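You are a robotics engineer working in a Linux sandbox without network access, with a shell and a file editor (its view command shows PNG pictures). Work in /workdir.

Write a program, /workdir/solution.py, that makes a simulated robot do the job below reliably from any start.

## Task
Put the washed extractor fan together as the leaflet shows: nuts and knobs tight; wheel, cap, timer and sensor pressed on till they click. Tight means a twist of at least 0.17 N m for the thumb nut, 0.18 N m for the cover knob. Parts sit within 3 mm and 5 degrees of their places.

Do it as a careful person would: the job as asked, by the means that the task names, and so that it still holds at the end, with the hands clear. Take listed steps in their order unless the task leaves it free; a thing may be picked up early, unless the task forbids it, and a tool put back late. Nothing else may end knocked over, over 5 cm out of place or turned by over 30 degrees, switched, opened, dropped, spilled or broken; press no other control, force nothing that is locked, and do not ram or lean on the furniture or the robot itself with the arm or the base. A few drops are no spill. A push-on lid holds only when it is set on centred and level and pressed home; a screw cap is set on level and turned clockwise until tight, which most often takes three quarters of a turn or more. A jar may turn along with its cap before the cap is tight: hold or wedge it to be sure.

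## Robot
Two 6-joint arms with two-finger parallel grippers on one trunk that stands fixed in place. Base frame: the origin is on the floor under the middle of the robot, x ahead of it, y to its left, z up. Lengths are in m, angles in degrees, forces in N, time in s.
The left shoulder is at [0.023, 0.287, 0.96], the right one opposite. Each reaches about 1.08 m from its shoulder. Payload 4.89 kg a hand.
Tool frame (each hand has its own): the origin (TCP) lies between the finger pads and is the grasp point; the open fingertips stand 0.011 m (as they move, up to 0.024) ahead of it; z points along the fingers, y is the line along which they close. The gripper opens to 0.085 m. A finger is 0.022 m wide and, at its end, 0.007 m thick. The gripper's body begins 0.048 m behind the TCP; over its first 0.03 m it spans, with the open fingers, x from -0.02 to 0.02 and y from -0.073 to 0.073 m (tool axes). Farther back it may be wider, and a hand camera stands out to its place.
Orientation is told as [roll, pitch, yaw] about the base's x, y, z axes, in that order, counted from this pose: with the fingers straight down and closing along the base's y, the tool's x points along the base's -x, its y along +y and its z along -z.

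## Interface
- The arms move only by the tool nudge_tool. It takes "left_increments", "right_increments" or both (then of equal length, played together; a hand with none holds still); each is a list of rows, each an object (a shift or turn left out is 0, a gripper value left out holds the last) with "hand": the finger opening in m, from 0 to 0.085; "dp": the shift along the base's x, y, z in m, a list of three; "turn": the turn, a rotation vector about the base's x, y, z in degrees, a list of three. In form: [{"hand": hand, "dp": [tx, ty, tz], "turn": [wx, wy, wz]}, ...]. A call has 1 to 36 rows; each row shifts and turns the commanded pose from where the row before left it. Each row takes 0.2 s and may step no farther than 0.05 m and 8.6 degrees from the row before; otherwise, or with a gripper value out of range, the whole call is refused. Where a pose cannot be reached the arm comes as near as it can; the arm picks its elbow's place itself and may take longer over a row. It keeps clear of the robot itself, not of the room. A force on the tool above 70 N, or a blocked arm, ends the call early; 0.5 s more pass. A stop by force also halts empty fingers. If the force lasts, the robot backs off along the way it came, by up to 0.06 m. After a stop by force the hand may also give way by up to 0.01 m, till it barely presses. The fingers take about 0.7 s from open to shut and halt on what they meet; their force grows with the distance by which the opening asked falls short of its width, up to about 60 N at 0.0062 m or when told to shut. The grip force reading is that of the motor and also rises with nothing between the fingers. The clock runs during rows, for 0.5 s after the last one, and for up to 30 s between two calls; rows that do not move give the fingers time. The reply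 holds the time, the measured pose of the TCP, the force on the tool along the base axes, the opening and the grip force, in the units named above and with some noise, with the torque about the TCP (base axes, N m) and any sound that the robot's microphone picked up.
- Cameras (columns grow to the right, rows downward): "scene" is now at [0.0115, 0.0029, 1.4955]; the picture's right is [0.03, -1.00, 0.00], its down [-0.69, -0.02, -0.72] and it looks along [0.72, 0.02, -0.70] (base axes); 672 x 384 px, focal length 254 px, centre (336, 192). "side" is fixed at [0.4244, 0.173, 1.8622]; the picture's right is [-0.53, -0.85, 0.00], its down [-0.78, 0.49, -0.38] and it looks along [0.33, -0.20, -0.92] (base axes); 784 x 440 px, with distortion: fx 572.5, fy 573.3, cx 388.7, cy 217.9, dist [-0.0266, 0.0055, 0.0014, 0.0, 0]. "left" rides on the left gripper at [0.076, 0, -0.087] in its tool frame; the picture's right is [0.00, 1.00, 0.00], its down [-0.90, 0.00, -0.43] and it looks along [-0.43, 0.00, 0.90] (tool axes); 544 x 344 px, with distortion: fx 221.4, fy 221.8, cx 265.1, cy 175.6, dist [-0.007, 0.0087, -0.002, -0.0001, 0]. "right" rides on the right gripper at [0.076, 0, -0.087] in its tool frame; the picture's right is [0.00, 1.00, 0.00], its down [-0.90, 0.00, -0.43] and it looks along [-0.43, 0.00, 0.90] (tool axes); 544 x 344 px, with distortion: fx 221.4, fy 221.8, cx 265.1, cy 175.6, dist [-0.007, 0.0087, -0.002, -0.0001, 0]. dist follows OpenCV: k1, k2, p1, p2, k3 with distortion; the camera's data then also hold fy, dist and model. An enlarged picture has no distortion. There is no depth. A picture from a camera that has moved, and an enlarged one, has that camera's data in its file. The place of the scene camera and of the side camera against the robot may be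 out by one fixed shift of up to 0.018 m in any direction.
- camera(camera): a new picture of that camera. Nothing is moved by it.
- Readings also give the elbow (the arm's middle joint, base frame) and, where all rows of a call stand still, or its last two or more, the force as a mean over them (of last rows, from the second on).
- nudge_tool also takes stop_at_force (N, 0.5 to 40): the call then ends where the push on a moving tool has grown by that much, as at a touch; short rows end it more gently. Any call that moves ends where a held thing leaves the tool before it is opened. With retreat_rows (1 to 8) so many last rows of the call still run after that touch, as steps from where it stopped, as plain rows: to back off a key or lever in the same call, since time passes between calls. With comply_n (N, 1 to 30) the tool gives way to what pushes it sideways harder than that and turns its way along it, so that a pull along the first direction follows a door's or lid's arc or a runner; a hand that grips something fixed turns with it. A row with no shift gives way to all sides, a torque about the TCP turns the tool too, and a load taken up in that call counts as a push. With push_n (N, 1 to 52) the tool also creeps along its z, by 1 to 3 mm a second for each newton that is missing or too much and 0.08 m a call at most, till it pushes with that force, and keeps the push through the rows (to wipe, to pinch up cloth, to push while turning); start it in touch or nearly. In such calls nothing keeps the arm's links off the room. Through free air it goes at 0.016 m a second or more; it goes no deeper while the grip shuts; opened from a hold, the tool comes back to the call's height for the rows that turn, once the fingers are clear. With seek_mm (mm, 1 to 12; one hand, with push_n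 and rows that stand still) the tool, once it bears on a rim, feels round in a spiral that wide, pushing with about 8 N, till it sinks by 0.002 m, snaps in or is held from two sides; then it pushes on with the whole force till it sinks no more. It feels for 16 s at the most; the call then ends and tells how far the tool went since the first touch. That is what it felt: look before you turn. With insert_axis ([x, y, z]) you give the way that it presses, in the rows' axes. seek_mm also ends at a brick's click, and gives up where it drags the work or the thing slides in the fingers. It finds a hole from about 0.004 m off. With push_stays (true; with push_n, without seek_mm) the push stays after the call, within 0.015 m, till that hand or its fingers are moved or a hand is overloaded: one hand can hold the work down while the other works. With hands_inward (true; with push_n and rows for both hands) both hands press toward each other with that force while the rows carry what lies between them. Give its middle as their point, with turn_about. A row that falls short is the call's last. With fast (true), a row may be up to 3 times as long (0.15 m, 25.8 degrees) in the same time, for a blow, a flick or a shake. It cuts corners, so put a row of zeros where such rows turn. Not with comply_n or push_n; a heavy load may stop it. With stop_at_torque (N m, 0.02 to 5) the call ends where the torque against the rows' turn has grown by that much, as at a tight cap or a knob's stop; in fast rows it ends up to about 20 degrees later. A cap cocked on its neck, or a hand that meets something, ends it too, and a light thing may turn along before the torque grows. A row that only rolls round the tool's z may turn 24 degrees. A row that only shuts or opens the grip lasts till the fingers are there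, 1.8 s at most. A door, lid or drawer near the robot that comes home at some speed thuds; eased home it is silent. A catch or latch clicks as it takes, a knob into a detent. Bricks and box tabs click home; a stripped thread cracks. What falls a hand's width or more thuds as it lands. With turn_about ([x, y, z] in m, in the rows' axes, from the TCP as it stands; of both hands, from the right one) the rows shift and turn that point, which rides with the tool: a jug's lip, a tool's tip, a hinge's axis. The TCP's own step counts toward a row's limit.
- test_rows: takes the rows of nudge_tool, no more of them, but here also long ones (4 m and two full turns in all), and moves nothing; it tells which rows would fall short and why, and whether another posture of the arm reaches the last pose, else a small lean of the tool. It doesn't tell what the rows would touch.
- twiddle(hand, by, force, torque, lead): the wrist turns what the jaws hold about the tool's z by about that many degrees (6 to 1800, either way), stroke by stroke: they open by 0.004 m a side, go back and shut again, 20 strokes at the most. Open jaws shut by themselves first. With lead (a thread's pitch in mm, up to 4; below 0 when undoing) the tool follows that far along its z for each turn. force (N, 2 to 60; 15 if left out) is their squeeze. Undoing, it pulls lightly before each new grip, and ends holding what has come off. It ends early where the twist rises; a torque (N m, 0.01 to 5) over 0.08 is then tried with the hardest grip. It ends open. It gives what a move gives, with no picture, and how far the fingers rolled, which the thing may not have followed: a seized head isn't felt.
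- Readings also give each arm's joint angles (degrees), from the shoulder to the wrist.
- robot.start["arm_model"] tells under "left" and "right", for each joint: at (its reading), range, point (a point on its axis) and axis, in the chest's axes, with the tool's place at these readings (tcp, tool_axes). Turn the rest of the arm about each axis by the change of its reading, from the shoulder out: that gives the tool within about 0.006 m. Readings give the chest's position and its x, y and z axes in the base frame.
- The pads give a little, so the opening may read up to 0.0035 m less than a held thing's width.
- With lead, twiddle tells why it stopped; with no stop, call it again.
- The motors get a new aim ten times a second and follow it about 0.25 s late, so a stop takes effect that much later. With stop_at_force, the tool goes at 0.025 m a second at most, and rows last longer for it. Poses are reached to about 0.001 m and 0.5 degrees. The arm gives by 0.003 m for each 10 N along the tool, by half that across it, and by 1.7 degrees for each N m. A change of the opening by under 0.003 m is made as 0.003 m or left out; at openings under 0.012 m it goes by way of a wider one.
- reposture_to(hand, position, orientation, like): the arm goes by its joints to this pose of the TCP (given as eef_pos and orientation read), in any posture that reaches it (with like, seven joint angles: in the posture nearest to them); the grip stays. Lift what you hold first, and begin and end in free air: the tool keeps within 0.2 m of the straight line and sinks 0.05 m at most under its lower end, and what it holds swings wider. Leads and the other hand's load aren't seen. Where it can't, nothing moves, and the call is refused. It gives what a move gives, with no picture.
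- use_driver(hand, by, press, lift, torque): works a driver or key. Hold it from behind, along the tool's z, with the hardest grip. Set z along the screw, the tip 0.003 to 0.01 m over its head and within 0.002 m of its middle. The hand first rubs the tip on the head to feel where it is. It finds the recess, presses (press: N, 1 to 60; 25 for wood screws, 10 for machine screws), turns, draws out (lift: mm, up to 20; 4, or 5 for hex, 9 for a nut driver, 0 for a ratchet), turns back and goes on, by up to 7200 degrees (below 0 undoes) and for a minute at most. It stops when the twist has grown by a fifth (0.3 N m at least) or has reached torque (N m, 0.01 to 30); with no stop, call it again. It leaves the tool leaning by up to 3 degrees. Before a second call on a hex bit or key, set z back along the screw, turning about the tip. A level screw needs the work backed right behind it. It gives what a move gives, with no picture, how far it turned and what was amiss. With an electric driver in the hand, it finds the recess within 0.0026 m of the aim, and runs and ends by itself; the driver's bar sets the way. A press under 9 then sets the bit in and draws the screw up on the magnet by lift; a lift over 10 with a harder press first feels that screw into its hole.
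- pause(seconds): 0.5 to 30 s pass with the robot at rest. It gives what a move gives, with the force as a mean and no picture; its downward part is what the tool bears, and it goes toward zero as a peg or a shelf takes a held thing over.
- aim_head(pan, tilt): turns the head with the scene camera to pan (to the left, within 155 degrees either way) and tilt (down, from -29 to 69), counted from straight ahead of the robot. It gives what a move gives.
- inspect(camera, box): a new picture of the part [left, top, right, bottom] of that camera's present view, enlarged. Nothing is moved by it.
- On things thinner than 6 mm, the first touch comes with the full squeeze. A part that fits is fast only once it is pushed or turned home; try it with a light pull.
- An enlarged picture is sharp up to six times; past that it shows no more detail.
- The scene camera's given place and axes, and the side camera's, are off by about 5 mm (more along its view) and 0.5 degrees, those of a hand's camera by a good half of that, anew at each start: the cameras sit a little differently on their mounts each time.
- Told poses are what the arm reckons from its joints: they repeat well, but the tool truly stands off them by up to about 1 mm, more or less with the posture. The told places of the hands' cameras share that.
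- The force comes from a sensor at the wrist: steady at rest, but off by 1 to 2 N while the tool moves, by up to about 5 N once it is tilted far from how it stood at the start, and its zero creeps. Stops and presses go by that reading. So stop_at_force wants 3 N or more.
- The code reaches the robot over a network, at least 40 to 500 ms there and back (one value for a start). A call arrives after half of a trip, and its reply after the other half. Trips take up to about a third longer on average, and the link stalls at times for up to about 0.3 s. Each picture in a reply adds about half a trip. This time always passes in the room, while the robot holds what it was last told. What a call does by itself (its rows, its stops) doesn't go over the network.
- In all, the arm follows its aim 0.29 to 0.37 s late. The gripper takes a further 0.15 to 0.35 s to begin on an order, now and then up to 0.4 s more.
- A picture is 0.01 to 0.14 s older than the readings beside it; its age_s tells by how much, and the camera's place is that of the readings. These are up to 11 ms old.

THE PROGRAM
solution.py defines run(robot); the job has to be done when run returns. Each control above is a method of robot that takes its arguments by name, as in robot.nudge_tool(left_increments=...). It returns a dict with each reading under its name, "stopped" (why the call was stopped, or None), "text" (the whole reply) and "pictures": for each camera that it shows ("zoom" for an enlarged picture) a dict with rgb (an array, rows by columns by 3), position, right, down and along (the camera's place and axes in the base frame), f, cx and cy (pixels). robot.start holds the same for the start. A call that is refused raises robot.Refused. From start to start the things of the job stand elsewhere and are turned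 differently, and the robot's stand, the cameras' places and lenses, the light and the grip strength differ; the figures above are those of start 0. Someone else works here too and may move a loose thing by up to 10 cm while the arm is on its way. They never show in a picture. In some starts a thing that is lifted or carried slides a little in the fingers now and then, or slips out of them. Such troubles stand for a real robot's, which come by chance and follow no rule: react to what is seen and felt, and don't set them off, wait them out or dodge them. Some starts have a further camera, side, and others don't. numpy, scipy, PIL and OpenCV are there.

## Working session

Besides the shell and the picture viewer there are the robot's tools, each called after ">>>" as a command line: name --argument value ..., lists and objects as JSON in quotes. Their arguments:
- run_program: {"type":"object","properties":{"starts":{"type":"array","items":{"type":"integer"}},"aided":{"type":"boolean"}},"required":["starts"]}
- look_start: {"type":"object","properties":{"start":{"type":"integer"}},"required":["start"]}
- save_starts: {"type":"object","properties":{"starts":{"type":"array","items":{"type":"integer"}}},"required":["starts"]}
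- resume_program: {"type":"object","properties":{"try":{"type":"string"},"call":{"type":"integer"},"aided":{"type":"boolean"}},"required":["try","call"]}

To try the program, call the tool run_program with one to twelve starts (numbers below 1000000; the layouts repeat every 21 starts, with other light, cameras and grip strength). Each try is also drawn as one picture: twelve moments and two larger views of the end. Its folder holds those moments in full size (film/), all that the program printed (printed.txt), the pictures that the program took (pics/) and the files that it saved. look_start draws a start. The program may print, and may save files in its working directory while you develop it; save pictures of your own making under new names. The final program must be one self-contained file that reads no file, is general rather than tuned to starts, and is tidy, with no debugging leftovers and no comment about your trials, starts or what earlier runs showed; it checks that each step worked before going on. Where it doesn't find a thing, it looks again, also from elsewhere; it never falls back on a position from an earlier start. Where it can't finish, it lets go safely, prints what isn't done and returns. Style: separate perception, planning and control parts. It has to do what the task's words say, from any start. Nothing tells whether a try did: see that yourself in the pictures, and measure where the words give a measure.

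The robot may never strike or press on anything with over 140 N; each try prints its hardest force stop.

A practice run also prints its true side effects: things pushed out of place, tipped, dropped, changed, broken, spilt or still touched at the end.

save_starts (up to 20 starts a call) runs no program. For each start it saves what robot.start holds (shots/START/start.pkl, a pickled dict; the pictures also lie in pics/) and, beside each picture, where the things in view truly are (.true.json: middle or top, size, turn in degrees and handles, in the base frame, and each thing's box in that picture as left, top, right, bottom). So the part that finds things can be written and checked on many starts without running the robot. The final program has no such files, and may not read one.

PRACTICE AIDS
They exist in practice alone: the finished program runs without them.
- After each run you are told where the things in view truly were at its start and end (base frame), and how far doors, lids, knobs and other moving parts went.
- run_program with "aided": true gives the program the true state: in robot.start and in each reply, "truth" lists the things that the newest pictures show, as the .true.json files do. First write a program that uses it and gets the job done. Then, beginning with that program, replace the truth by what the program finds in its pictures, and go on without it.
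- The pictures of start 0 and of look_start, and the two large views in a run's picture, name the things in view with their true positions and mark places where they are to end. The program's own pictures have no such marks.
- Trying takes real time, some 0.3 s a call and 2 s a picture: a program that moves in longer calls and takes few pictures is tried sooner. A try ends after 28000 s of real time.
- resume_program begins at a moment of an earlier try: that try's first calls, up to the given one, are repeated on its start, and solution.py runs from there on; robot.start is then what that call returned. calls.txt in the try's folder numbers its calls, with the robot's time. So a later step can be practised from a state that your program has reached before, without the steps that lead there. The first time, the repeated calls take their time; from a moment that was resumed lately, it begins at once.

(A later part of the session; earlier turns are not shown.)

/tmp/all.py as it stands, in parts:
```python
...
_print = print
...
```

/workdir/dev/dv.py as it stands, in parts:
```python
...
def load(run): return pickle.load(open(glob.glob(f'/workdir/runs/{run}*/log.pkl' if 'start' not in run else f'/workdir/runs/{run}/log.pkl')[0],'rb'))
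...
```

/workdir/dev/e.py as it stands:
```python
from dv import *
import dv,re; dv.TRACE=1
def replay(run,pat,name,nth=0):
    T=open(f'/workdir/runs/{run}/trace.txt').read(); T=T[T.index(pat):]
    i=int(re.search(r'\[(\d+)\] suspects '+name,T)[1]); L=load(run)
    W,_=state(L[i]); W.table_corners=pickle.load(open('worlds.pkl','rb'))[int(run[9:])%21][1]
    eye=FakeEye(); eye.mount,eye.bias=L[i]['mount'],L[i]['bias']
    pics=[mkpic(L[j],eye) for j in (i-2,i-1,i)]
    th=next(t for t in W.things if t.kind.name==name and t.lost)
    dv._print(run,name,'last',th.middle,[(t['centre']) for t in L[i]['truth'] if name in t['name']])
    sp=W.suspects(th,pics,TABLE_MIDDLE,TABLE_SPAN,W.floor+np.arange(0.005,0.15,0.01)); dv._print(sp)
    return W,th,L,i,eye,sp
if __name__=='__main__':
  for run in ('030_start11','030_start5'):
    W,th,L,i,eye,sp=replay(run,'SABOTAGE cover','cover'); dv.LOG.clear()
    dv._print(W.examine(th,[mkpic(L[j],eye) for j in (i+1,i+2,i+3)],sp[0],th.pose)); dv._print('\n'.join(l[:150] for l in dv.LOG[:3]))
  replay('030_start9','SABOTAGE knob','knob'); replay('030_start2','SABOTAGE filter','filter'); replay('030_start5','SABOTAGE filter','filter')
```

>>> run_program --starts '[4,13,25,38,15,10,19,3,12,28,6,18]' --aided true

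```text
start 4: the program ran to its end; ended at 1480 s after 507 calls; force stops 0; side effects: none; picture: runs/031_start4/film.png
truly, at the start (base frame, m): fan motor middle [0.735, -0.402, 0.784], turned 133.0 degrees; filter cassette middle [0.827, -0.109, 0.765], turned -42.0 degrees; fan cover middle [0.909, 0.293, 0.798], turned 167.0 degrees; thumb nut middle [0.894, -0.33, 0.746], turned -148.0 degrees; thumb nut middle [0.718, -0.287, 0.746], turned 129.0 degrees; blower wheel middle [0.924, -0.215, 0.756], turned 143.0 degrees; shaft cap middle [0.739, -0.103, 0.746], turned 120.0 degrees; timer module middle [0.676, 0.063, 0.753], turned 50.0 degrees; humidity sensor middle [1.012, -0.064, 0.749], turned -67.0 degrees; cover knob middle [0.695, 0.297, 0.75], turned 101.0 degrees; cover knob middle [0.689, 0.236, 0.75], turned -39.0 degrees
truly, at the end (base frame, m): fan motor middle [0.816, 0.066, 0.808], turned 90.0 degrees; filter cassette middle [0.777, -0.002, 0.789], turned 90.0 degrees; fan cover middle [0.815, 0.051, 0.822], turned 90.0 degrees; thumb nut middle [0.773, 0.066, 0.803], turned -131.0 degrees; thumb nut middle [0.857, 0.066, 0.803], turned 148.0 degrees; blower wheel middle [0.816, 0.066, 0.829], turned 173.0 degrees; shaft cap middle [0.816, 0.066, 0.851], turned 136.0 degrees; timer module middle [0.865, -0.01, 0.781], turned -90.0 degrees; humidity sensor middle [0.867, 0.128, 0.781], turned -94.0 degrees; cover knob middle [0.815, -0.042, 0.873], turned 52.0 degrees; cover knob middle [0.815, 0.142, 0.873], turned -75.0 degrees
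Trying again: the sensor is not where it was
Trying again: something slipped from the right hand
real 1400 cpu 79

start 13: the program ran to its end; ended at 1330 s after 472 calls; force stops 0; side effects: none; picture: runs/031_start13/film.png
truly, at the start (base frame, m): fan motor middle [0.95, -0.077, 0.784], turned 159.0 degrees; filter cassette middle [0.658, -0.094, 0.765], turned 59.0 degrees; fan cover middle [0.819, 0.425, 0.798], turned 163.0 degrees; thumb nut middle [0.605, -0.024, 0.746], turned 23.0 degrees; thumb nut middle [0.708, -0.321, 0.746], turned 165.0 degrees; blower wheel middle [0.899, -0.317, 0.756], turned -128.0 degrees; shaft cap middle [0.73, -0.169, 0.746], turned -108.0 degrees; timer module middle [0.899, 0.141, 0.753], turned -169.0 degrees; humidity sensor middle [0.876, -0.165, 0.749], turned -82.0 degrees; cover knob middle [0.728, 0.258, 0.75], turned 180.0 degrees; cover knob middle [0.633, 0.108, 0.75], turned -52.0 degrees
truly, at the end (base frame, m): fan motor middle [0.764, 0.116, 0.808], turned 90.0 degrees; filter cassette middle [0.727, 0.048, 0.789], turned 90.0 degrees; fan cover middle [0.765, 0.101, 0.822], turned 90.0 degrees; thumb nut middle [0.807, 0.116, 0.803], turned 13.0 degrees; thumb nut middle [0.723, 0.116, 0.803], turned 158.0 degrees; blower wheel middle [0.764, 0.116, 0.829], turned -98.0 degrees; shaft cap middle [0.764, 0.116, 0.851], turned -94.0 degrees; timer module middle [0.815, 0.04, 0.781], turned 90.0 degrees; humidity sensor middle [0.817, 0.178, 0.781], turned -102.0 degrees; cover knob middle [0.765, 0.192, 0.873], turned -131.0 degrees; cover knob middle [0.765, 0.008, 0.873], turned -83.0 degrees
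Trying again: the cover is not where it was
real 1269 cpu 74

start 25: the program ran to its end; ended at 1497 s after 531 calls; force stops 0; side effects: none; picture: runs/031_start25/film.png
truly, at the start (base frame, m): fan motor middle [0.735, -0.402, 0.784], turned 133.0 degrees; filter cassette middle [0.827, -0.109, 0.765], turned -42.0 degrees; fan cover middle [0.909, 0.293, 0.798], turned 167.0 degrees; thumb nut middle [0.894, -0.33, 0.746], turned -148.0 degrees; thumb nut middle [0.718, -0.287, 0.746], turned 129.0 degrees; blower wheel middle [0.924, -0.215, 0.756], turned 143.0 degrees; shaft cap middle [0.739, -0.103, 0.746], turned 120.0 degrees; timer module middle [0.676, 0.063, 0.753], turned 50.0 degrees; humidity sensor middle [1.012, -0.064, 0.749], turned -67.0 degrees; cover knob middle [0.695, 0.297, 0.75], turned 101.0 degrees; cover knob middle [0.689, 0.236, 0.75], turned -39.0 degrees
truly, at the end (base frame, m): 
Trying again: the thumb nut is not where it was
real 1425 cpu 86

start 38: the program ran to its end; ended at 1454 s after 482 calls; force stops 0; side effects: none; picture: runs/031_start38/film.png
truly, at the start (base frame, m): fan motor middle [0.933, 0.017, 0.784], turned 86.0 degrees; filter cassette middle [0.599, -0.233, 0.765], turned 38.0 degrees; fan cover middle [0.774, 0.297, 0.798], turned 94.0 degrees; thumb nut middle [0.871, -0.285, 0.746], turned -156.0 degrees; thumb nut middle [0.884, -0.204, 0.746], turned 140.0 degrees; blower wheel middle [0.738, -0.21, 0.756], turned -25.0 degrees; shaft cap middle [0.669, -0.006, 0.746], turned 151.0 degrees; timer module middle [0.691, -0.442, 0.753], turned 111.0 degrees; humidity sensor middle [0.799, -0.33, 0.749], turned 12.0 degrees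; cover knob middle [0.638, 0.306, 0.75], turned -139.0 degrees; cover knob middle [0.607, 0.156, 0.75], turned -50.0 degrees
truly, at the end (base frame, m): fan motor middle [0.765, 0.016, 0.808], turned 90.0 degrees; filter cassette middle [0.727, -0.052, 0.789], turned 90.0 degrees; fan cover middle [0.764, 0.001, 0.822], turned 90.0 degrees; thumb nut middle [0.723, 0.016, 0.803], turned -176.0 degrees; thumb nut middle [0.807, 0.016, 0.803], turned 133.0 degrees; blower wheel middle [0.765, 0.016, 0.829], turned -9.0 degrees; shaft cap middle [0.765, 0.016, 0.851], turned 166.0 degrees; timer module middle [0.815, -0.06, 0.781], turned -91.0 degrees; humidity sensor middle [0.817, 0.078, 0.781], turned -66.0 degrees; cover knob middle [0.765, -0.092, 0.873], turned 163.0 degrees; cover knob middle [0.765, 0.092, 0.873], turned -80.0 degrees
real 1398 cpu 95

start 15: the program ran to its end; ended at 1708 s after 583 calls; force stops 0; side effects: none; picture: runs/031_start15/film.png
truly, at the start (base frame, m): fan motor middle [0.737, -0.53, 0.784], turned -92.0 degrees; filter cassette middle [0.787, -0.458, 0.765], turned -42.0 degrees; fan cover middle [0.867, 0.264, 0.798], turned 107.0 degrees; thumb nut middle [0.721, -0.227, 0.746], turned -54.0 degrees; thumb nut middle [0.748, -0.113, 0.746], turned 69.0 degrees; blower wheel middle [0.939, -0.435, 0.756], turned 7.0 degrees; shaft cap middle [0.858, -0.495, 0.746], turned 123.0 degrees; timer module middle [0.836, -0.3, 0.753], turned 2.0 degrees; humidity sensor middle [0.893, -0.254, 0.749], turned 92.0 degrees; cover knob middle [0.763, 0.098, 0.75], turned 119.0 degrees; cover knob middle [0.718, 0.23, 0.75], turned -36.0 degrees
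truly, at the end (base frame, m): fan motor middle [0.865, -0.084, 0.808], turned -90.0 degrees; filter cassette middle [0.787, -0.458, 0.765], turned -42.0 degrees; fan cover middle [0.867, 0.264, 0.798], turned 107.0 degrees; thumb nut middle [0.731, -0.155, 0.746], turned -83.0 degrees; thumb nut middle [0.907, -0.084, 0.803], turned 44.0 degrees; blower wheel middle [0.939, -0.435, 0.756], turned 7.0 degrees; shaft cap middle [0.858, -0.495, 0.746], turned 123.0 degrees; timer module middle [0.836, -0.3, 0.753], turned 2.0 degrees; humidity sensor middle [0.893, -0.254, 0.749], turned 92.0 degrees; cover knob middle [0.763, 0.098, 0.75], turned 119.0 degrees; cover knob middle [0.718, 0.23, 0.75], turned -36.0 degrees
Trying again: something slipped from the right hand
Trying again: the thumb nut is nowhere to be seen
Trying again: the thumb nut is nowhere to be seen
Trying again: the thumb nut is nowhere to be seen
Trying again: the thumb nut is nowhere to be seen
Giving up: something slipped from the right hand. Not fitted: thumb nut, wheel, cap, sensor, timer, filter, cover, knob, knob.
real 1542 cpu 137

start 10: the program ran to its end; ended at 1385 s after 480 calls; force stops 0; side effects: none; picture: runs/031_start10/film.png
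truly, at the start (base frame, m): fan motor middle [0.959, -0.228, 0.784], turned -13.0 degrees; filter cassette middle [0.744, -0.375, 0.765], turned -109.0 degrees; fan cover middle [0.84, 0.271, 0.798], turned -18.0 degrees; thumb nut middle [0.918, 0.002, 0.746], turned -134.0 degrees; thumb nut middle [0.686, -0.338, 0.746], turned -180.0 degrees; blower wheel middle [0.722, -0.215, 0.756], turned 147.0 degrees; shaft cap middle [0.758, -0.438, 0.746], turned 40.0 degrees; timer module middle [0.621, 0.016, 0.753], turned 17.0 degrees; humidity sensor middle [0.696, -0.478, 0.749], turned -105.0 degrees; cover knob middle [0.616, 0.156, 0.75], turned 4.0 degrees; cover knob middle [0.645, 0.224, 0.75], turned 23.0 degrees
truly, at the end (base frame, m): fan motor middle [0.765, 0.016, 0.808], turned 90.0 degrees; filter cassette middle [0.727, -0.052, 0.789], turned -90.0 degrees; fan cover middle [0.764, 0.001, 0.822], turned -90.0 degrees; thumb nut middle [0.807, 0.016, 0.803], turned -131.0 degrees; thumb nut middle [0.723, 0.016, 0.803], turned -172.0 degrees; blower wheel middle [0.765, 0.016, 0.829], turned 93.0 degrees; shaft cap middle [0.765, 0.016, 0.851], turned 100.0 degrees; timer module middle [0.815, -0.06, 0.781], turned 90.0 degrees; humidity sensor middle [0.817, 0.078, 0.781], turned -119.0 degrees; cover knob middle [0.765, 0.092, 0.873], turned -10.0 degrees; cover knob middle [0.765, -0.092, 0.873], turned -29.0 degrees
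Trying again: something slipped from the right hand
real 1322 cpu 80

start 19: the program ran to its end; ended at 1384 s after 497 calls; force stops 0; side effects: none; picture: runs/031_start19/film.png
truly, at the start (base frame, m): fan motor middle [0.895, -0.093, 0.784], turned -24.0 degrees; filter cassette middle [0.61, -0.133, 0.765], turned 177.0 degrees; fan cover middle [0.775, 0.416, 0.798], turned -91.0 degrees; thumb nut middle [0.747, -0.234, 0.746], turned -123.0 degrees; thumb nut middle [0.669, -0.061, 0.746], turned -32.0 degrees; blower wheel middle [0.908, -0.294, 0.756], turned 164.0 degrees; shaft cap middle [0.626, -0.364, 0.746], turned 68.0 degrees; timer module middle [0.624, 0.009, 0.753], turned 53.0 degrees; humidity sensor middle [0.616, -0.218, 0.749], turned 6.0 degrees; cover knob middle [0.645, 0.078, 0.75], turned 144.0 degrees; cover knob middle [0.617, 0.136, 0.75], turned -60.0 degrees
truly, at the end (base frame, m): fan motor middle [0.765, 0.115, 0.808], turned -90.0 degrees; filter cassette middle [0.727, 0.048, 0.789], turned -89.0 degrees; fan cover middle [0.765, 0.1, 0.822], turned 90.0 degrees; thumb nut middle [0.723, 0.116, 0.803], turned -142.0 degrees; thumb nut middle [0.807, 0.116, 0.803], turned -46.0 degrees; blower wheel middle [0.765, 0.115, 0.829], turned -166.0 degrees; shaft cap middle [0.765, 0.115, 0.851], turned 60.0 degrees; timer module middle [0.815, 0.04, 0.781], turned -90.0 degrees; humidity sensor middle [0.817, 0.178, 0.781], turned -67.0 degrees; cover knob middle [0.765, 0.008, 0.873], turned 128.0 degrees; cover knob middle [0.765, 0.192, 0.873], turned -72.0 degrees
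Trying again: something slipped from the right hand
Trying again: the cover is not where it was
real 1346 cpu 88

start 3: the program ran to its end; ended at 759 s after 269 calls; force stops 0; side effects: none; picture: runs/031_start3/film.png
truly, at the start (base frame, m): fan motor middle [0.939, -0.2, 0.784], turned 68.0 degrees; filter cassette middle [0.745, -0.253, 0.765], turned -126.0 degrees; fan cover middle [0.779, 0.287, 0.798], turned 134.0 degrees; thumb nut middle [0.93, -0.395, 0.746], turned -75.0 degrees; thumb nut middle [0.629, -0.279, 0.746], turned -5.0 degrees; blower wheel middle [0.931, -0.052, 0.756], turned 155.0 degrees; shaft cap middle [0.652, -0.497, 0.746], turned 90.0 degrees; timer module middle [0.74, -0.326, 0.753], turned 161.0 degrees; humidity sensor middle [0.658, -0.084, 0.749], turned 0.0 degrees; cover knob middle [0.624, -0.035, 0.75], turned 137.0 degrees; cover knob middle [0.603, 0.306, 0.75], turned -24.0 degrees
truly, at the end (base frame, m): fan motor middle [0.764, -0.033, 0.808], turned 89.0 degrees; filter cassette middle [0.745, -0.253, 0.765], turned -126.0 degrees; fan cover middle [0.779, 0.287, 0.798], turned 134.0 degrees; thumb nut middle [0.723, -0.034, 0.803], turned -101.0 degrees; thumb nut middle [0.807, -0.034, 0.803], turned -13.0 degrees; blower wheel middle [0.764, -0.033, 0.829], turned 156.0 degrees; shaft cap middle [0.652, -0.497, 0.746], turned 90.0 degrees; timer module middle [0.74, -0.326, 0.753], turned 161.0 degrees; humidity sensor middle [0.658, -0.084, 0.749], turned 0.0 degrees; cover knob middle [0.624, -0.035, 0.75], turned 137.0 degrees; cover knob middle [0.603, 0.306, 0.75], turned -24.0 degrees
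Trying again: the wheel is not where it was
Trying again: something slipped from the right hand
Trying again: something slipped from the right hand
Trying again: something slipped from the right hand
Trying again: something slipped from the right hand
Giving up: something slipped from the right hand. Not fitted: wheel, cap, sensor, timer, filter, cover, knob, knob.
real 806 cpu 35

start 12: the program ran to its end; ended at 1495 s after 457 calls; force stops 0; side effects: none; picture: runs/031_start12/film.png
truly, at the start (base frame, m): fan motor middle [0.907, -0.049, 0.784], turned 130.0 degrees; filter cassette middle [0.734, -0.426, 0.765], turned 155.0 degrees; fan cover middle [0.836, 0.367, 0.798], turned -80.0 degrees; thumb nut middle [0.593, 0.017, 0.746], turned -24.0 degrees; thumb nut middle [0.628, -0.267, 0.746], turned -7.0 degrees; blower wheel middle [0.913, -0.268, 0.756], turned -34.0 degrees; shaft cap middle [0.814, -0.316, 0.746], turned 76.0 degrees; timer module middle [0.767, -0.254, 0.753], turned 42.0 degrees; humidity sensor middle [0.629, -0.045, 0.749], turned 117.0 degrees; cover knob middle [0.692, -0.175, 0.75], turned -152.0 degrees; cover knob middle [0.624, 0.206, 0.75], turned 45.0 degrees
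truly, at the end (base frame, m): fan motor middle [0.765, 0.017, 0.808], turned 90.0 degrees; filter cassette middle [0.727, -0.052, 0.789], turned -90.0 degrees; fan cover middle [0.765, 0.0, 0.822], turned -90.0 degrees; thumb nut middle [0.807, 0.016, 0.803], turned -46.0 degrees; thumb nut middle [0.723, 0.016, 0.803], turned -22.0 degrees; blower wheel middle [0.765, 0.017, 0.829], turned -19.0 degrees; shaft cap middle [0.765, 0.017, 0.851], turned 91.0 degrees; timer module middle [0.815, -0.06, 0.781], turned -90.0 degrees; humidity sensor middle [0.817, 0.078, 0.781], turned 52.0 degrees; cover knob middle [0.765, -0.092, 0.873], turned -161.0 degrees; cover knob middle [0.765, 0.092, 0.873], turned 21.0 degrees
Trying again: the cap is not where it was
real 1372 cpu 68

start 28: the program ran to its end; ended at 1385 s after 478 calls; force stops 0; side effects: none; picture: runs/031_start28/film.png
truly, at the start (base frame, m): fan motor middle [0.733, -0.49, 0.784], turned 0.0 degrees; filter cassette middle [0.597, -0.376, 0.765], turned -21.0 degrees; fan cover middle [0.849, 0.216, 0.798], turned -177.0 degrees; thumb nut middle [0.642, -0.205, 0.746], turned -6.0 degrees; thumb nut middle [0.667, -0.262, 0.746], turned -96.0 degrees; blower wheel middle [0.726, -0.359, 0.756], turned -100.0 degrees; shaft cap middle [0.607, -0.146, 0.746], turned -14.0 degrees; timer module middle [0.816, -0.248, 0.753], turned -94.0 degrees; humidity sensor middle [0.883, -0.193, 0.749], turned 97.0 degrees; cover knob middle [0.643, 0.281, 0.75], turned -119.0 degrees; cover knob middle [0.754, 0.087, 0.75], turned 8.0 degrees
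truly, at the end (base frame, m): fan motor middle [0.765, -0.034, 0.808], turned 90.0 degrees; filter cassette middle [0.727, -0.102, 0.789], turned 90.0 degrees; fan cover middle [0.765, -0.049, 0.822], turned 90.0 degrees; thumb nut middle [0.807, -0.034, 0.803], turned -18.0 degrees; thumb nut middle [0.723, -0.034, 0.803], turned -126.0 degrees; blower wheel middle [0.765, -0.034, 0.829], turned -86.0 degrees; shaft cap middle [0.765, -0.034, 0.851], turned -14.0 degrees; timer module middle [0.815, -0.11, 0.781], turned -90.0 degrees; humidity sensor middle [0.817, 0.028, 0.781], turned -60.0 degrees; cover knob middle [0.765, -0.142, 0.873], turned -171.0 degrees; cover knob middle [0.765, 0.042, 0.873], turned 79.0 degrees
Trying again: the motor has shifted in the fingers
real 1329 cpu 85

start 6: the program ran to its end; ended at 1406 s after 502 calls; force stops 0; side effects: none; picture: runs/031_start6/film.png
truly, at the start (base frame, m): fan motor middle [0.913, 0.004, 0.784], turned -2.0 degrees; filter cassette middle [0.683, -0.271, 0.765], turned -60.0 degrees; fan cover middle [0.791, 0.294, 0.798], turned 98.0 degrees; thumb nut middle [0.63, 0.029, 0.746], turned -177.0 degrees; thumb nut middle [0.923, -0.079, 0.746], turned 6.0 degrees; blower wheel middle [0.644, -0.149, 0.756], turned 123.0 degrees; shaft cap middle [0.744, -0.179, 0.746], turned 169.0 degrees; timer module middle [0.819, -0.305, 0.753], turned -169.0 degrees; humidity sensor middle [0.622, -0.295, 0.749], turned -74.0 degrees; cover knob middle [0.624, 0.217, 0.75], turned 170.0 degrees; cover knob middle [0.662, 0.377, 0.75], turned -98.0 degrees
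truly, at the end (base frame, m): fan motor middle [0.766, 0.015, 0.808], turned 90.0 degrees; filter cassette middle [0.728, -0.052, 0.789], turned 90.0 degrees; fan cover middle [0.764, 0.0, 0.822], turned 90.0 degrees; thumb nut middle [0.723, 0.016, 0.803], turned 154.0 degrees; thumb nut middle [0.807, 0.016, 0.803], turned -18.0 degrees; blower wheel middle [0.766, 0.015, 0.829], turned 139.0 degrees; shaft cap middle [0.766, 0.015, 0.851], turned 169.0 degrees; timer module middle [0.815, -0.06, 0.781], turned -89.0 degrees; humidity sensor middle [0.817, 0.078, 0.781], turned -106.0 degrees; cover knob middle [0.765, 0.092, 0.873], turned 126.0 degrees; cover knob middle [0.765, -0.092, 0.873], turned -170.0 degrees
Trying again: the cover is not where it was
Trying again: the cover is not where it was
real 1334 cpu 68

start 18: the program ran to its end; ended at 1572 s after 488 calls; force stops 0; side effects: none; picture: runs/031_start18/film.png
truly, at the start (base frame, m): fan motor middle [0.75, -0.116, 0.784], turned -74.0 degrees; filter cassette middle [0.644, -0.069, 0.765], turned 85.0 degrees; fan cover middle [0.804, 0.478, 0.798], turned -5.0 degrees; thumb nut middle [0.671, -0.349, 0.746], turned -70.0 degrees; thumb nut middle [0.77, -0.046, 0.746], turned 100.0 degrees; blower wheel middle [0.968, 0.077, 0.756], turned -111.0 degrees; shaft cap middle [0.883, -0.278, 0.746], turned -142.0 degrees; timer module middle [0.905, -0.208, 0.753], turned 34.0 degrees; humidity sensor middle [0.632, -0.254, 0.749], turned -152.0 degrees; cover knob middle [0.63, 0.083, 0.75], turned 161.0 degrees; cover knob middle [0.668, 0.277, 0.75], turned -83.0 degrees
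truly, at the end (base frame, m): fan motor middle [0.765, 0.116, 0.808], turned -90.0 degrees; filter cassette middle [0.727, 0.048, 0.789], turned 90.0 degrees; fan cover middle [0.765, 0.099, 0.822], turned -90.0 degrees; thumb nut middle [0.723, 0.116, 0.803], turned -84.0 degrees; thumb nut middle [0.807, 0.116, 0.803], turned 102.0 degrees; blower wheel middle [0.765, 0.116, 0.829], turned -125.0 degrees; shaft cap middle [0.765, 0.116, 0.851], turned -111.0 degrees; timer module middle [0.815, 0.04, 0.781], turned -90.0 degrees; humidity sensor middle [0.817, 0.178, 0.781], turned 76.0 degrees; cover knob middle [0.765, 0.008, 0.873], turned 112.0 degrees; cover knob middle [0.765, 0.192, 0.873], turned -95.0 degrees
Trying again: the thumb nut is not where it was
real 1499 cpu 87
```

```bash
cd /workdir/dev; cat seg.py; python seg.py 031_start3 'plan wheel' 70 . 230 | tail -62
```

```text
import re,sys
def seg(run,start,n,pat,w=170,back=0):
    L=open(f'/workdir/runs/{run}/trace.txt').read().split('\n'); i=next(i for i,l in enumerate(L) if re.search(start,l))
    out=[];prev=None
    for l in L[i-back:]:
        if re.search(pat,l):
            key=l.split()[:2]
            if key==prev and 'examine' in l: continue
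            prev=key; out.append(re.sub(r' +',' ',l)[:w])
    print('==',run); print('\n'.join(out[:n]))
if __name__=='__main__':
    a=sys.argv; seg(a[1],a[2],int(a[3]),a[4] if len(a)>4 else '.',int(a[5]) if len(a)>5 else 170,int(a[6]) if len(a)>6 else 0)
== 031_start3
[43] plan wheel right cost 2.44 gap 32.00 grasp [ 5. -8.66 0. 30. ] to [ 0.7653 -0.034 0.813 ] [ 2.56 -9.67 0. 14.82] True
 [44] confirm wheel score 0.96 shown 1.00 support 0.87 share 0.82 moved [-1.04 -0.44]
 [45] measure wheel support 0.89 share 0.82 moved [-0.13 -0.15] turn 0.06
[45] plan wheel right cost 2.41 gap 32.00 grasp [ 2.59 -9.66 0. 15. ] to [ 0.7653 -0.034 0.813 ] [ 2.56 -9.67 0. 14.82] True
 [46] measure wheel support 0.12 share 0.69 moved [ 0.51 -0.5 ] turn 0.00
Trying again: the wheel is not where it was
 [49] confirm filter score 0.87 shown 1.00 support 0.76 share 0.74 moved [-1.36 -0.47]
 [49] found wheel [ 0.9328 -0.1454 0.756 ] 0.76
[49] plan wheel right cost 1.40 gap 32.00 grasp [ 0. 0. 0. 15.] to [ 0.7653 -0.034 0.813 ] [ 0. 0. 0. 14.82] True
 [50] confirm wheel score 0.97 shown 1.00 support 0.85 share 0.81 moved [0.25 0.62]
 [51] measure wheel support 0.89 share 0.81 moved [-0.21 -0.1 ] turn 0.07
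[51] plan wheel right cost 1.41 gap 32.00 grasp [ 0. 0. 0. 15.] to [ 0.7653 -0.034 0.813 ] [ 0. 0. 0. 14.82] True
 [52] measure wheel support 0.89 share 0.67 moved [-0.05 -0.05] turn 0.06
 [52] right 639.30 8 {'stop_at_force': 5} [ 0.9324 -0.1449 0.7782] [ 0.1 0.1 15.3] F [ 0.5 -0.7 0.8] T 0.04 gap 32.00
 [53] held wheel [-0.18 -0.17 0.11 0.04 0.01 0. ] support 0.80 share 0.54 | free [-0.27 -0.15 0.31 0. -0.09 0. ] 0.81
 [53] align [-0.46 -0.38] support 0.74 evidence 159.37 bias [-0.6014 -0.6769 0.3 ]
 [53] right 658.60 24 {'stop_at_force': 6} [ 0.765 -0.0338 0.8528] [-0.2 0.1 14.8] F [-0.2 -1.2 2. ] T 0.03 gap 21.60 stopped in row 24: 
[53] inserted to 1.49 off [0.22 0.01]
 [53] right 667.80 9 {'stop_at_force': 4} [ 0.7657 -0.0338 0.8703] [-0.2 0. 14.8] F [-0.3 -0.9 0.7] T 0.06 gap 13.30 stopped in row 7: 
 [53] right 669.20 3 {'push_n': 18, 'insert_axis': [0, 0, -1]} [ 0.7656 -0.0337 0.8701] [-0.1 -0.2 14.8] F [-4.7 -3.1 17.4] T 0.07 gap 13.60
 [53] right 670.60 3 {'push_n': 26, 'insert_axis': [0, 0, -1]} [ 0.7655 -0.0336 0.87 ] [-0.1 -0.3 14.8] F [-6.4 -4.3 26. ] T 0.06 gap 13.60
 [53] right 672.00 3 {'push_n': 34, 'insert_axis': [0, 0, -1]} [ 0.7654 -0.0336 0.8699] [-0.1 -0.4 14.8] F [-8.1 -4.6 33.4] T 0.07 gap 13.90
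 [53] right 674.10 3 {'push_n': 43, 'insert_axis': [0, 0, -1]} [ 0.7655 -0.0333 0.8689] [-0.3 -0.1 14.9] F [-7. -2.5 38.1] T 0.04 gap 12.10 heard: snap
 [53] right 676.10 5 {'push_n': 3, 'insert_axis': [0, 0, -1]} [ 0.7659 -0.034 0.8693] [-0.1 0.1 14.8] F [ 0.3 -0.9 1.1] T 0.04 gap 13.60 stopped in row 5: the held thing left the tool
Trying again: something slipped from the right hand
 [53] right 684.70 10 {'stop_at_force': 4} [ 0.7656 -0.0338 0.8693] [-0.1 0.1 14.8] F [-0.5 -1.1 1.5] T 0.04 gap 13.90 stopped in row 9: 
 [53] right 686.10 3 {'push_n': 18, 'insert_axis': [0, 0, -1]} [ 0.7655 -0.0338 0.8692] [ 0. -0.1 14.9] F [-4.7 -3.1 17.6] T 0.04 gap 13.90
 [53] right 688.10 3 {'push_n': 26, 'insert_axis': [0, 0, -1]} [ 0.7656 -0.0338 0.8693] [ 0. -0.4 14.9] F [-5.8 -4.3 26.1] T 0.05 gap 12.10
 [53] right 689.50 3 {'push_n': 34, 'insert_axis': [0, 0, -1]} [ 0.7655 -0.0338 0.8693] [ 0.1 -0.4 14.9] F [-7.2 -4.6 33.7] T 0.06 gap 12.10
 [53] right 690.90 3 {'push_n': 43, 'insert_axis': [0, 0, -1]} [ 0.7655 -0.0338 0.8693] [ 0.1 -0.5 14.9] F [-9.4 -5.5 42.6] T 0.06 gap 12.10
 [53] right 692.30 3 {'push_n': 52, 'insert_axis': [0, 0, -1]} [ 0.7654 -0.0338 0.8692] [ 0. -0.5 14.9] F [-11.3 -6.7 51.9] T 0.05 gap 12.10
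 [53] right 694.10 5 {'push_n': 3, 'insert_axis': [0, 0, -1]} [ 0.7656 -0.034 0.8694] [ 0. -0.2 14.9] F [-1.1 -1.3 3.5] T 0.04 gap 11.20
[53] pressed to 0.40 False
 [53] right 695.10 3 [ 0.7652 -0.0342 0.8953] [ 0. -0.2 14.9] F [ 0. -0.1 0.2] T 0.01 gap 13.90 stopped in row 2: the held thing left the tool
Trying again: something slipped from the right hand
 [53] right 706.00 10 {'stop_at_force': 4} [ 0.7655 -0.034 0.8693] [-0.1 -0.1 14.6] F [ 0.2 -1. 0.8] T 0.04 gap 11.20 stopped in row 9: 
 [53] right 708.00 3 {'push_n': 18, 'insert_axis': [0, 0, -1]} [ 0.7655 -0.0337 0.8692] [-0.1 -0.3 14.6] F [-4.2 -2.3 18.8] T 0.06 gap 12.10
 [53] right 709.40 3 {'push_n': 26, 'insert_axis': [0, 0, -1]} [ 0.7655 -0.0337 0.8692] [ 0. -0.3 14.6] F [-5.9 -4.1 25.9] T 0.07 gap 12.10
 [53] right 710.80 3 {'push_n': 34, 'insert_axis': [0, 0, -1]} [ 0.7655 -0.0337 0.8692] [ 0. -0.4 14.6] F [-7.6 -4.8 33.2] T 0.07 gap 12.10
 [53] right 712.20 3 {'push_n': 43, 'insert_axis': [0, 0, -1]} [ 0.7654 -0.0337 0.8692] [ 0. -0.5 14.7] F [-9.7 -6. 42.7] T 0.08 gap 12.10
 [53] right 713.60 3 {'push_n': 52, 'insert_axis': [0, 0, -1]} [ 0.7654 -0.0336 0.8691] [-0.1 -0.5 14.7] F [-11.7 -6.8 51.6] T 0.08 gap 12.10
 [53] right 715.60 5 {'push_n': 3, 'insert_axis': [0, 0, -1]} [ 0.7656 -0.0334 0.8694] [-0.1 -0.1 14.6] F [ 0. -1. 0.1] T 0.04 gap 11.20 stopped in row 5: the held thing left the tool
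Trying again: something slipped from the right hand
 [53] right 726.10 9 {'stop_at_force': 4} [ 0.765 -0.034 0.8693] [ 0.5 0.2 14.6] F [-0.5 -0.9 0.7] T 0.04 gap 13.90 stopped in row 9: 
 [53] right 728.10 3 {'push_n': 18, 'insert_axis': [0, 0, -1]} [ 0.7653 -0.0347 0.8691] [ 0.3 -0.2 14.6] F [-2.8 -4.6 17. ] T 0.04 gap 11.20
 [53] right 729.50 3 {'push_n': 26, 'insert_axis': [0, 0, -1]} [ 0.7653 -0.0347 0.8691] [ 0.3 -0.2 14.6] F [-6.5 -6.5 26.3] T 0.03 gap 11.20
 [53] right 731.00 3 {'push_n': 34, 'insert_axis': [0, 0, -1]} [ 0.7653 -0.0347 0.869 ] [ 0.3 -0.2 14.6] F [-8. -6.9 33.7] T 0.03 gap 11.60
 [53] right 732.40 3 {'push_n': 43, 'insert_axis': [0, 0, -1]} [ 0.7652 -0.0346 0.869 ] [ 0.2 -0.3 14.6] F [-10. -8. 42.9] T 0.04 gap 11.60
 [53] right 733.80 3 {'push_n': 52, 'insert_axis': [0, 0, -1]} [ 0.7652 -0.0346 0.869 ] [ 0.3 -0.4 14.6] F [-11.9 -9.2 52.2] T 0.03 gap 11.60
 [53] right 735.70 5 {'push_n': 3, 'insert_axis': [0, 0, -1]} [ 0.7654 -0.0345 0.8692] [ 0.3 0.1 14.6] F [ 0.6 -0.4 0.8] T 0.05 gap 11.20 stopped in row 5: the held thing left the tool
Trying again: something slipped from the right hand
 [53] right 743.70 9 {'stop_at_force': 4} [ 0.7653 -0.0336 0.8694] [-0.2 0.2 15.1] F [ 0.3 -1. 0.7] T 0.05 gap 11.20 stopped in row 9: 
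 [53] right 745.80 3 {'push_n': 18, 'insert_axis': [0, 0, -1]} [ 0.7651 -0.0333 0.8693] [-0.2 -0.2 15.1] F [-4.3 -2.8 16.8] T 0.05 gap 11.20
 [53] right 747.10 3 {'push_n': 26, 'insert_axis': [0, 0, -1]} [ 0.7651 -0.0332 0.8693] [-0.2 -0.2 15.1] F [-6.3 -3.7 25.6] T 0.05 gap 11.60
 [53] right 748.60 3 {'push_n': 34, 'insert_axis': [0, 0, -1]} [ 0.7651 -0.0332 0.8693] [-0.2 -0.3 15.1] F [-7.9 -4.6 33.1] T 0.05 gap 11.60
 [53] right 750.00 3 {'push_n': 43, 'insert_axis': [0, 0, -1]} [ 0.765 -0.0331 0.8692] [-0.3 -0.4 15.1] F [-9.9 -5.4 42.4] T 0.04 gap 12.10
 [53] right 751.40 3 {'push_n': 52, 'insert_axis': [0, 0, -1]} [ 0.765 -0.033 0.8692] [-0.3 -0.5 15.1] F [-12. -6.2 52.2] T 0.04 gap 12.10
 [53] right 753.40 5 {'push_n': 3, 'insert_axis': [0, 0, -1]} [ 0.7656 -0.0337 0.8694] [-0.2 0. 15.1] F [ 0.2 -0.9 0.4] T 0.05 gap 11.20 stopped in row 5: the held thing left the tool
Giving up: something slipped from the right hand. Not fitted: wheel, cap, sensor, timer, filter, cover, knob, knob.
```

```bash
cd /workdir/dev; grep -n "Trying\|left the tool\|suspects\|examine\|plan \|drag\|DONE" /workdir/runs/031_start15/trace.txt | cut -c1-200 | head -60; grep DONE /workdir/runs/031_start25/trace.txt | tr '\n' ';'
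```

```text
22:[23] plan motor right cost 0.51 gap 26.00 grasp [ 0.  0.  0. -2.] to [ 0.8651 -0.0838  0.764 ] [0.   0.   0.   0.09] True
26:[25] plan motor right cost 0.51 gap 26.00 grasp [ 0.    0.    0.   -2.13] to [ 0.8651 -0.0838  0.764 ] [0.   0.   0.   0.09] True
35:[28] DONE motor 0.72 192.50
36:[28] plan thumb nut right cost 1.11 gap 34.00 grasp [ 0.    0.    0.   15.14] to [ 0.9071 -0.0837  0.7965] [ 0.    0.    0.   15.09] True
43:[30] plan thumb nut right cost 1.11 gap 34.00 grasp [ 0.    0.    0.   24.09] to [ 0.9071 -0.0837  0.7965] [ 0.    0.    0.   15.09] True
73:[35] DONE thumb nut 0.02 368.70
74:[35] plan thumb nut right cost 0.50 gap 34.00 grasp [0.   0.   0.   0.25] to [ 0.8231 -0.0839  0.7965] [ 0.    0.    0.   15.09] True
79:[37] plan thumb nut right cost 0.50 gap 34.00 grasp [ 0.    0.    0.   -8.94] to [ 0.8231 -0.0839  0.7965] [ 0.    0.    0.   15.09] True
82:    [38] right 385.50 16  [ 0.7891 -0.0992  0.8539] [-0.4  0.3 10.7] F [-0.4  0.4  0.3] T -0.01 gap 0.00 stopped in row 10: the held thing left the tool
83:Trying again: something slipped from the right hand
87:  [41] suspects thumb nut [[0.719, -0.15, 0.745]]
88:  [44] suspects thumb nut [[0.719, -0.15, 0.753]]
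89:  [44] examine thumb nut [ 0.7187 -0.1506  0.7523] down [0.1219 0.0287 0.9921] low 4.33 support 0.47 share 0.76 evidence 35.85
90:  [44] examine thumb nut [ 0.7196 -0.1504  0.7499] down [0.5267 0.1857 0.8295] low -2.33 support 0.45 share 0.76 evidence 27.29
91:  [44] examine thumb nut [ 0.7182 -0.149   0.7467] down [ 0.5645  0.1064 -0.8186] low -2.78 support 0.47 share 0.55 evidence 25.45
92:  [44] examine thumb nut [ 0.7182 -0.1477  0.7516] down [0.5553 0.1927 0.809 ] low -0.87 support 0.44 share 0.76 evidence 21.28
93:  [47] suspects thumb nut []
94:  [47] examine thumb nut [ 0.8218 -0.0841  0.7978] down [ 0.6248  0.1185 -0.7717] low 47.66 support 0.32 share 0.45 evidence -26.23
95:  [47] examine thumb nut [ 0.8212 -0.0859  0.8012] down [ 0.7455  0.3636 -0.5585] low 49.23 support 0.32 share 0.50 evidence -28.95
96:  [47] examine thumb nut [ 0.8201 -0.0834  0.8026] down [0.9642 0.226  0.1386] low 49.74 support 0.32 share 0.61 evidence -35.34
97:  [47] examine thumb nut [ 0.8228 -0.0858  0.8008] down [ 0.6979  0.2107 -0.6845] low 49.86 support 0.30 share 0.51 evidence -35.73
106:  [57] suspects thumb nut [[0.719, -0.15, 0.745], [0.681, -0.222, 0.855], [0.731, -0.222, 0.865], [0.672, -0.07, 0.885], [0.721, -0.077, 0.865], [0.686, -0.094, 0.845]]
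107:  [60] suspects thumb nut [[0.719, -0.15, 0.753]]
108:  [60] examine thumb nut [ 0.7191 -0.15    0.7536] down [0.1753 0.1557 0.9721] low 4.46 support 0.46 share 0.76 evidence 34.10
109:  [60] examine thumb nut [ 0.7192 -0.1483  0.7512] down [0.6139 0.1372 0.7773] low -1.51 support 0.44 share 0.75 evidence 22.08
110:  [60] examine thumb nut [ 0.7183 -0.1479  0.752 ] down [0.573  0.1606 0.8036] low -0.38 support 0.42 share 0.75 evidence 12.70
111:  [60] examine thumb nut [ 0.7172 -0.1501  0.7515] down [0.5829 0.1162 0.8042] low -0.96 support 0.42 share 0.75 evidence 12.57
112:  [63] suspects thumb nut []
113:  [63] examine thumb nut [ 0.6803 -0.2224  0.8545] down [ 0.9604  0.2324 -0.1538] low 102.05 support 0.30 share 0.66 evidence -48.18
114:  [63] examine thumb nut [ 0.6805 -0.2189  0.8576] down [0.9271 0.2573 0.2727] low 104.26 support 0.24 share 0.70 evidence -80.50
115:  [63] examine thumb nut [ 0.6805 -0.2221  0.8544] down [ 0.5403  0.0265 -0.8411] low 105.11 support 0.15 share 0.55 evidence -99.17
116:  [63] examine thumb nut [ 0.68   -0.2225  0.8543] down [ 0.6044  0.1161 -0.7881] low 104.45 support 0.14 share 0.54 evidence -100.27
124:  [71] suspects thumb nut [[0.719, -0.15, 0.745], [0.766, -0.101, 0.875], [0.738, -0.131, 0.795]]
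125:  [74] suspects thumb nut [[0.719, -0.15, 0.753]]
126:  [74] examine thumb nut [ 0.7192 -0.1505  0.7478] down [ 0.5242  0.1765 -0.8331] low -1.49 support 0.47 share 0.55 evidence 26.76
127:  [74] examine thumb nut [ 0.7183 -0.148   0.7521] down [0.5608 0.1861 0.8068] low -0.34 support 0.44 share 0.75 evidence 20.46
128:  [74] examine thumb nut [ 0.7188 -0.1479  0.7515] down [0.5724 0.1366 0.8085] low -0.85 support 0.43 share 0.76 evidence 16.43
129:  [74] examine thumb nut [ 0.7167 -0.1499  0.7494] down [0.5313 0.1955 0.8243] low -2.90 support 0.43 share 0.76 evidence 15.29
130:  [77] suspects thumb nut [[0.736, -0.111, 0.845], [0.752, -0.087, 0.905]]
131:  [77] examine thumb nut [ 0.7345 -0.1104  0.8471] down [ 0.7236  0.2216 -0.6537] low 96.01 support 0.19 share 0.39 evidence -57.31
132:  [77] examine thumb nut [ 0.7362 -0.1121  0.8459] down [ 0.9643  0.2542 -0.0739] low 93.68 support 0.22 share 0.46 evidence -57.99
133:  [77] examine thumb nut [ 0.7345 -0.1095  0.848 ] down [ 0.6979  0.2431 -0.6737] low 96.92 support 0.20 share 0.42 evidence -58.20
134:  [77] examine thumb nut [ 0.7345 -0.1086  0.845 ] down [ 0.7547  0.1573 -0.637 ] low 93.65 support 0.20 share 0.42 evidence -59.51
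135:Trying again: the thumb nut is nowhere to be seen
139:  [80] suspects thumb nut [[0.719, -0.15, 0.745]]
140:  [83] suspects thumb nut [[0.719, -0.15, 0.753]]
141:  [83] examine thumb nut [ 0.7193 -0.1482  0.7511] down [0.5905 0.1368 0.7954] low -1.38 support 0.44 share 0.75 evidence 23.41
142:  [83] examine thumb nut [ 0.7184 -0.1478  0.7514] down [0.5673 0.1584 0.8081] low -0.96 support 0.44 share 0.75 evidence 20.80
143:  [83] examine thumb nut [ 0.7172 -0.1501  0.7507] down [0.5719 0.0857 0.8158] low -1.69 support 0.44 share 0.76 evidence 20.40
144:  [83] examine thumb nut [ 0.7192 -0.1505  0.7479] down [ 0.5519  0.1577 -0.8189] low -1.51 support 0.45 share 0.55 evidence 20.10
145:  [86] suspects thumb nut []
146:  [86] examine thumb nut [ 0.8215 -0.084   0.7976] down [ 0.6431  0.1398 -0.7529] low 47.29 support 0.34 share 0.44 evidence -18.91
147:  [86] examine thumb nut [ 0.8213 -0.0858  0.7999] down [ 0.7545  0.382  -0.5337] low 47.83 support 0.34 share 0.48 evidence -20.32
148:  [86] examine thumb nut [ 0.8227 -0.0857  0.8012] down [ 0.7235  0.1794 -0.6666] low 50.20 support 0.30 share 0.54 evidence -38.79
149:  [86] examine thumb nut [ 0.8244 -0.0852  0.7991] down [ 0.6977  0.1447 -0.7016] low 48.34 support 0.29 share 0.49 evidence -39.17
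158:  [96] suspects thumb nut [[0.719, -0.15, 0.745], [0.684, -0.218, 0.845], [0.672, -0.07, 0.885], [0.731, -0.222, 0.865], [0.721, -0.084, 0.855], [0.686, -0.094, 0.845]]
159:  [99] suspects thumb nut [[0.719, -0.15, 0.753]]
160:  [99] examine thumb nut [ 0.7192 -0.1483  0.7518] down [0.6159 0.1637 0.7706] low -0.91 support 0.45 share 0.75 evidence 24.35
161:  [99] examine thumb nut [ 0.7192 -0.1506  0.7474] down [ 0.5227  0.1917 -0.8307] low -1.97 support 0.46 share 0.55 evidence 24.24
162:  [99] examine thumb nut [ 0.7196 -0.15    0.7515] down [0.5595 0.1775 0.8096] low -0.93 support 0.43 share 0.76 evidence 16.45
[28] DONE motor 1.80 183.70;[35] DONE thumb nut 0.65 401.80;[49] DONE thumb nut -0.50 688.20;[55] DONE wheel -0.53 755.80;[60] DONE cap 1.00 800.30;[79] DONE sensor 0.96 972.40;[95] DONE timer 0.49 1126.10;[100] DONE filter 0.92 1160.70;[105] DONE cover 0.34 1200.80;[112] DONE knob 0.45 1330.50;[119] DONE knob -0.36 1490.80;
```

```bash
cd /workdir/dev; cat > e2.py <<'EOF'
from e import *
L=load('031_start15'); dv._print([t for t in L[44]['truth'] if 'nut' in t['name']])
ims=[L[j]['pic']['rgb'][:,:,::-1] for j in (42,43,44)]
cv2.imwrite('/tmp/a.png',np.hstack(ims))
EOF
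python e2.py; python seg.py 031_start15 'Giving' 40 '.' 200 45 | cut -c1-200 | tail -32
```

```text
[{'name': 'thumb nut', 'centre': [0.718, -0.149, 0.746], 'size': [0.025, 0.025, 0.013], 'yaw': -72.0, 'tilt': 180, 'foot_top_z': [0.74, 0.753]}, {'name': 'thumb nut', 'centre': [0.907, -0.084, 0.803], 'size': [0.025, 0.025, 0.013], 'yaw': 44.0, 'tilt': 0, 'foot_top_z': [0.797, 0.81]}]
== 031_start15
 [206] examine thumb nut [ 0.8215 -0.084 0.7973] down [ 0.6437 0.1409 -0.7522] low 47.01 support 0.34 share 0.43 evidence -18.83
 [216] confirm cover score 0.92 shown 1.00 support 0.86 share 0.57 moved [0.19 0.01]
 [216] confirm wheel score 0.93 shown 1.00 support 0.76 share 0.85 moved [0.88 0.49]
 [216] confirm timer score 0.84 shown 1.00 support 0.67 share 0.95 moved [ 0.99 -0.93]
 [216] confirm cap score 0.58 shown 1.00 support 0.83 share 0.80 moved [0.47 1.28]
 [216] confirm sensor score 0.76 shown 1.00 support 0.63 share 0.66 moved [-0.16 2.59]
 [216] confirm filter score 0.94 shown 1.00 support 0.80 share 0.59 moved [0.2 0.45]
 [216] confirm knob score 0.71 shown 1.00 support 0.78 share 0.66 moved [ 0.2 -0.03]
 [216] confirm knob score 0.68 shown 1.00 support 0.79 share 0.66 moved [1.07 0.17]
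 [216] suspects thumb nut [[0.719, -0.15, 0.745], [0.681, -0.222, 0.855], [0.731, -0.222, 0.865], [0.721, -0.084, 0.855], [0.686, -0.094, 0.845], [0.672, -0.07, 0.885]]
 [219] suspects thumb nut [[0.719, -0.15, 0.753]]
 [219] examine thumb nut [ 0.719 -0.1501 0.7534] down [0.169 0.1486 0.9743] low 4.28 support 0.47 share 0.76 evidence 37.82
 [222] suspects thumb nut []
 [222] examine thumb nut [ 0.6803 -0.222 0.854 ] down [ 0.9664 0.2057 -0.1543] low 101.53 support 0.31 share 0.67 evidence -44.61
 [230] confirm cover score 0.93 shown 1.00 support 0.83 share 0.61 moved [0.05 0.21]
 [230] confirm wheel score 0.95 shown 0.95 support 0.76 share 0.60 moved [-1.24 -0.64]
 [230] confirm timer score 0.83 shown 1.00 support 0.82 share 0.86 moved [-0.39 1.16]
 [230] confirm cap score 0.54 shown 1.00 support 0.73 share 0.81 moved [-0.43 -1.13]
 [230] confirm sensor score 0.80 shown 1.00 support 0.70 share 0.66 moved [-0.22 -1.81]
 [230] confirm knob score 0.77 shown 1.00 support 0.81 share 0.66 moved [-0.24 -0.06]
 [230] confirm knob score 0.27 shown 1.00 support 0.79 share 0.66 moved [-1.03 -0.34]
 [230] suspects thumb nut [[0.719, -0.15, 0.745], [0.768, -0.101, 0.875], [0.738, -0.131, 0.795]]
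 [233] suspects thumb nut [[0.719, -0.15, 0.753]]
 [233] examine thumb nut [ 0.7184 -0.1492 0.7436] down [ 0.019 0.0072 -0.9998] low -3.04 support 0.87 share 0.55 evidence 180.39
 [236] suspects thumb nut [[0.718, -0.149, 0.75]]
 [236] examine thumb nut [ 0.7182 -0.1494 0.7467] down [-0.0004 -0.0086 1. ] low 0.13 support 0.88 share 0.76 evidence 256.76
[236] plan thumb nut right cost 17.56 gap 34.00 grasp [-13.92 -26.58 0. -26.7 ] to [ 0.7546 -0.2746 0.752 ] [ 42.53 42.53 0. -45. ] False
 [237] measure thumb nut support 0.86 share 0.75 moved [ 0.45 -0.14] turn -6.02
 [237] right 1701.40 6 {'stop_at_force': 5} [ 0.709 -0.1427 0.7697] [ -0.6 -30.3 -32.7] F [-2.4 -1.4 1.5] T 0.22 gap 33.50
 [237] right 1702.60 3 [ 0.7088 -0.1426 0.7698] [ -0.9 -29.9 -32. ] F [-2.4 -1.4 1.4] T 0.21 gap 0.00 stopped in row 2: the held thing left the tool
Giving up: something slipped from the right hand. Not fitted: thumb nut, wheel, cap, sensor, timer, filter, cover, knob, knob.
```

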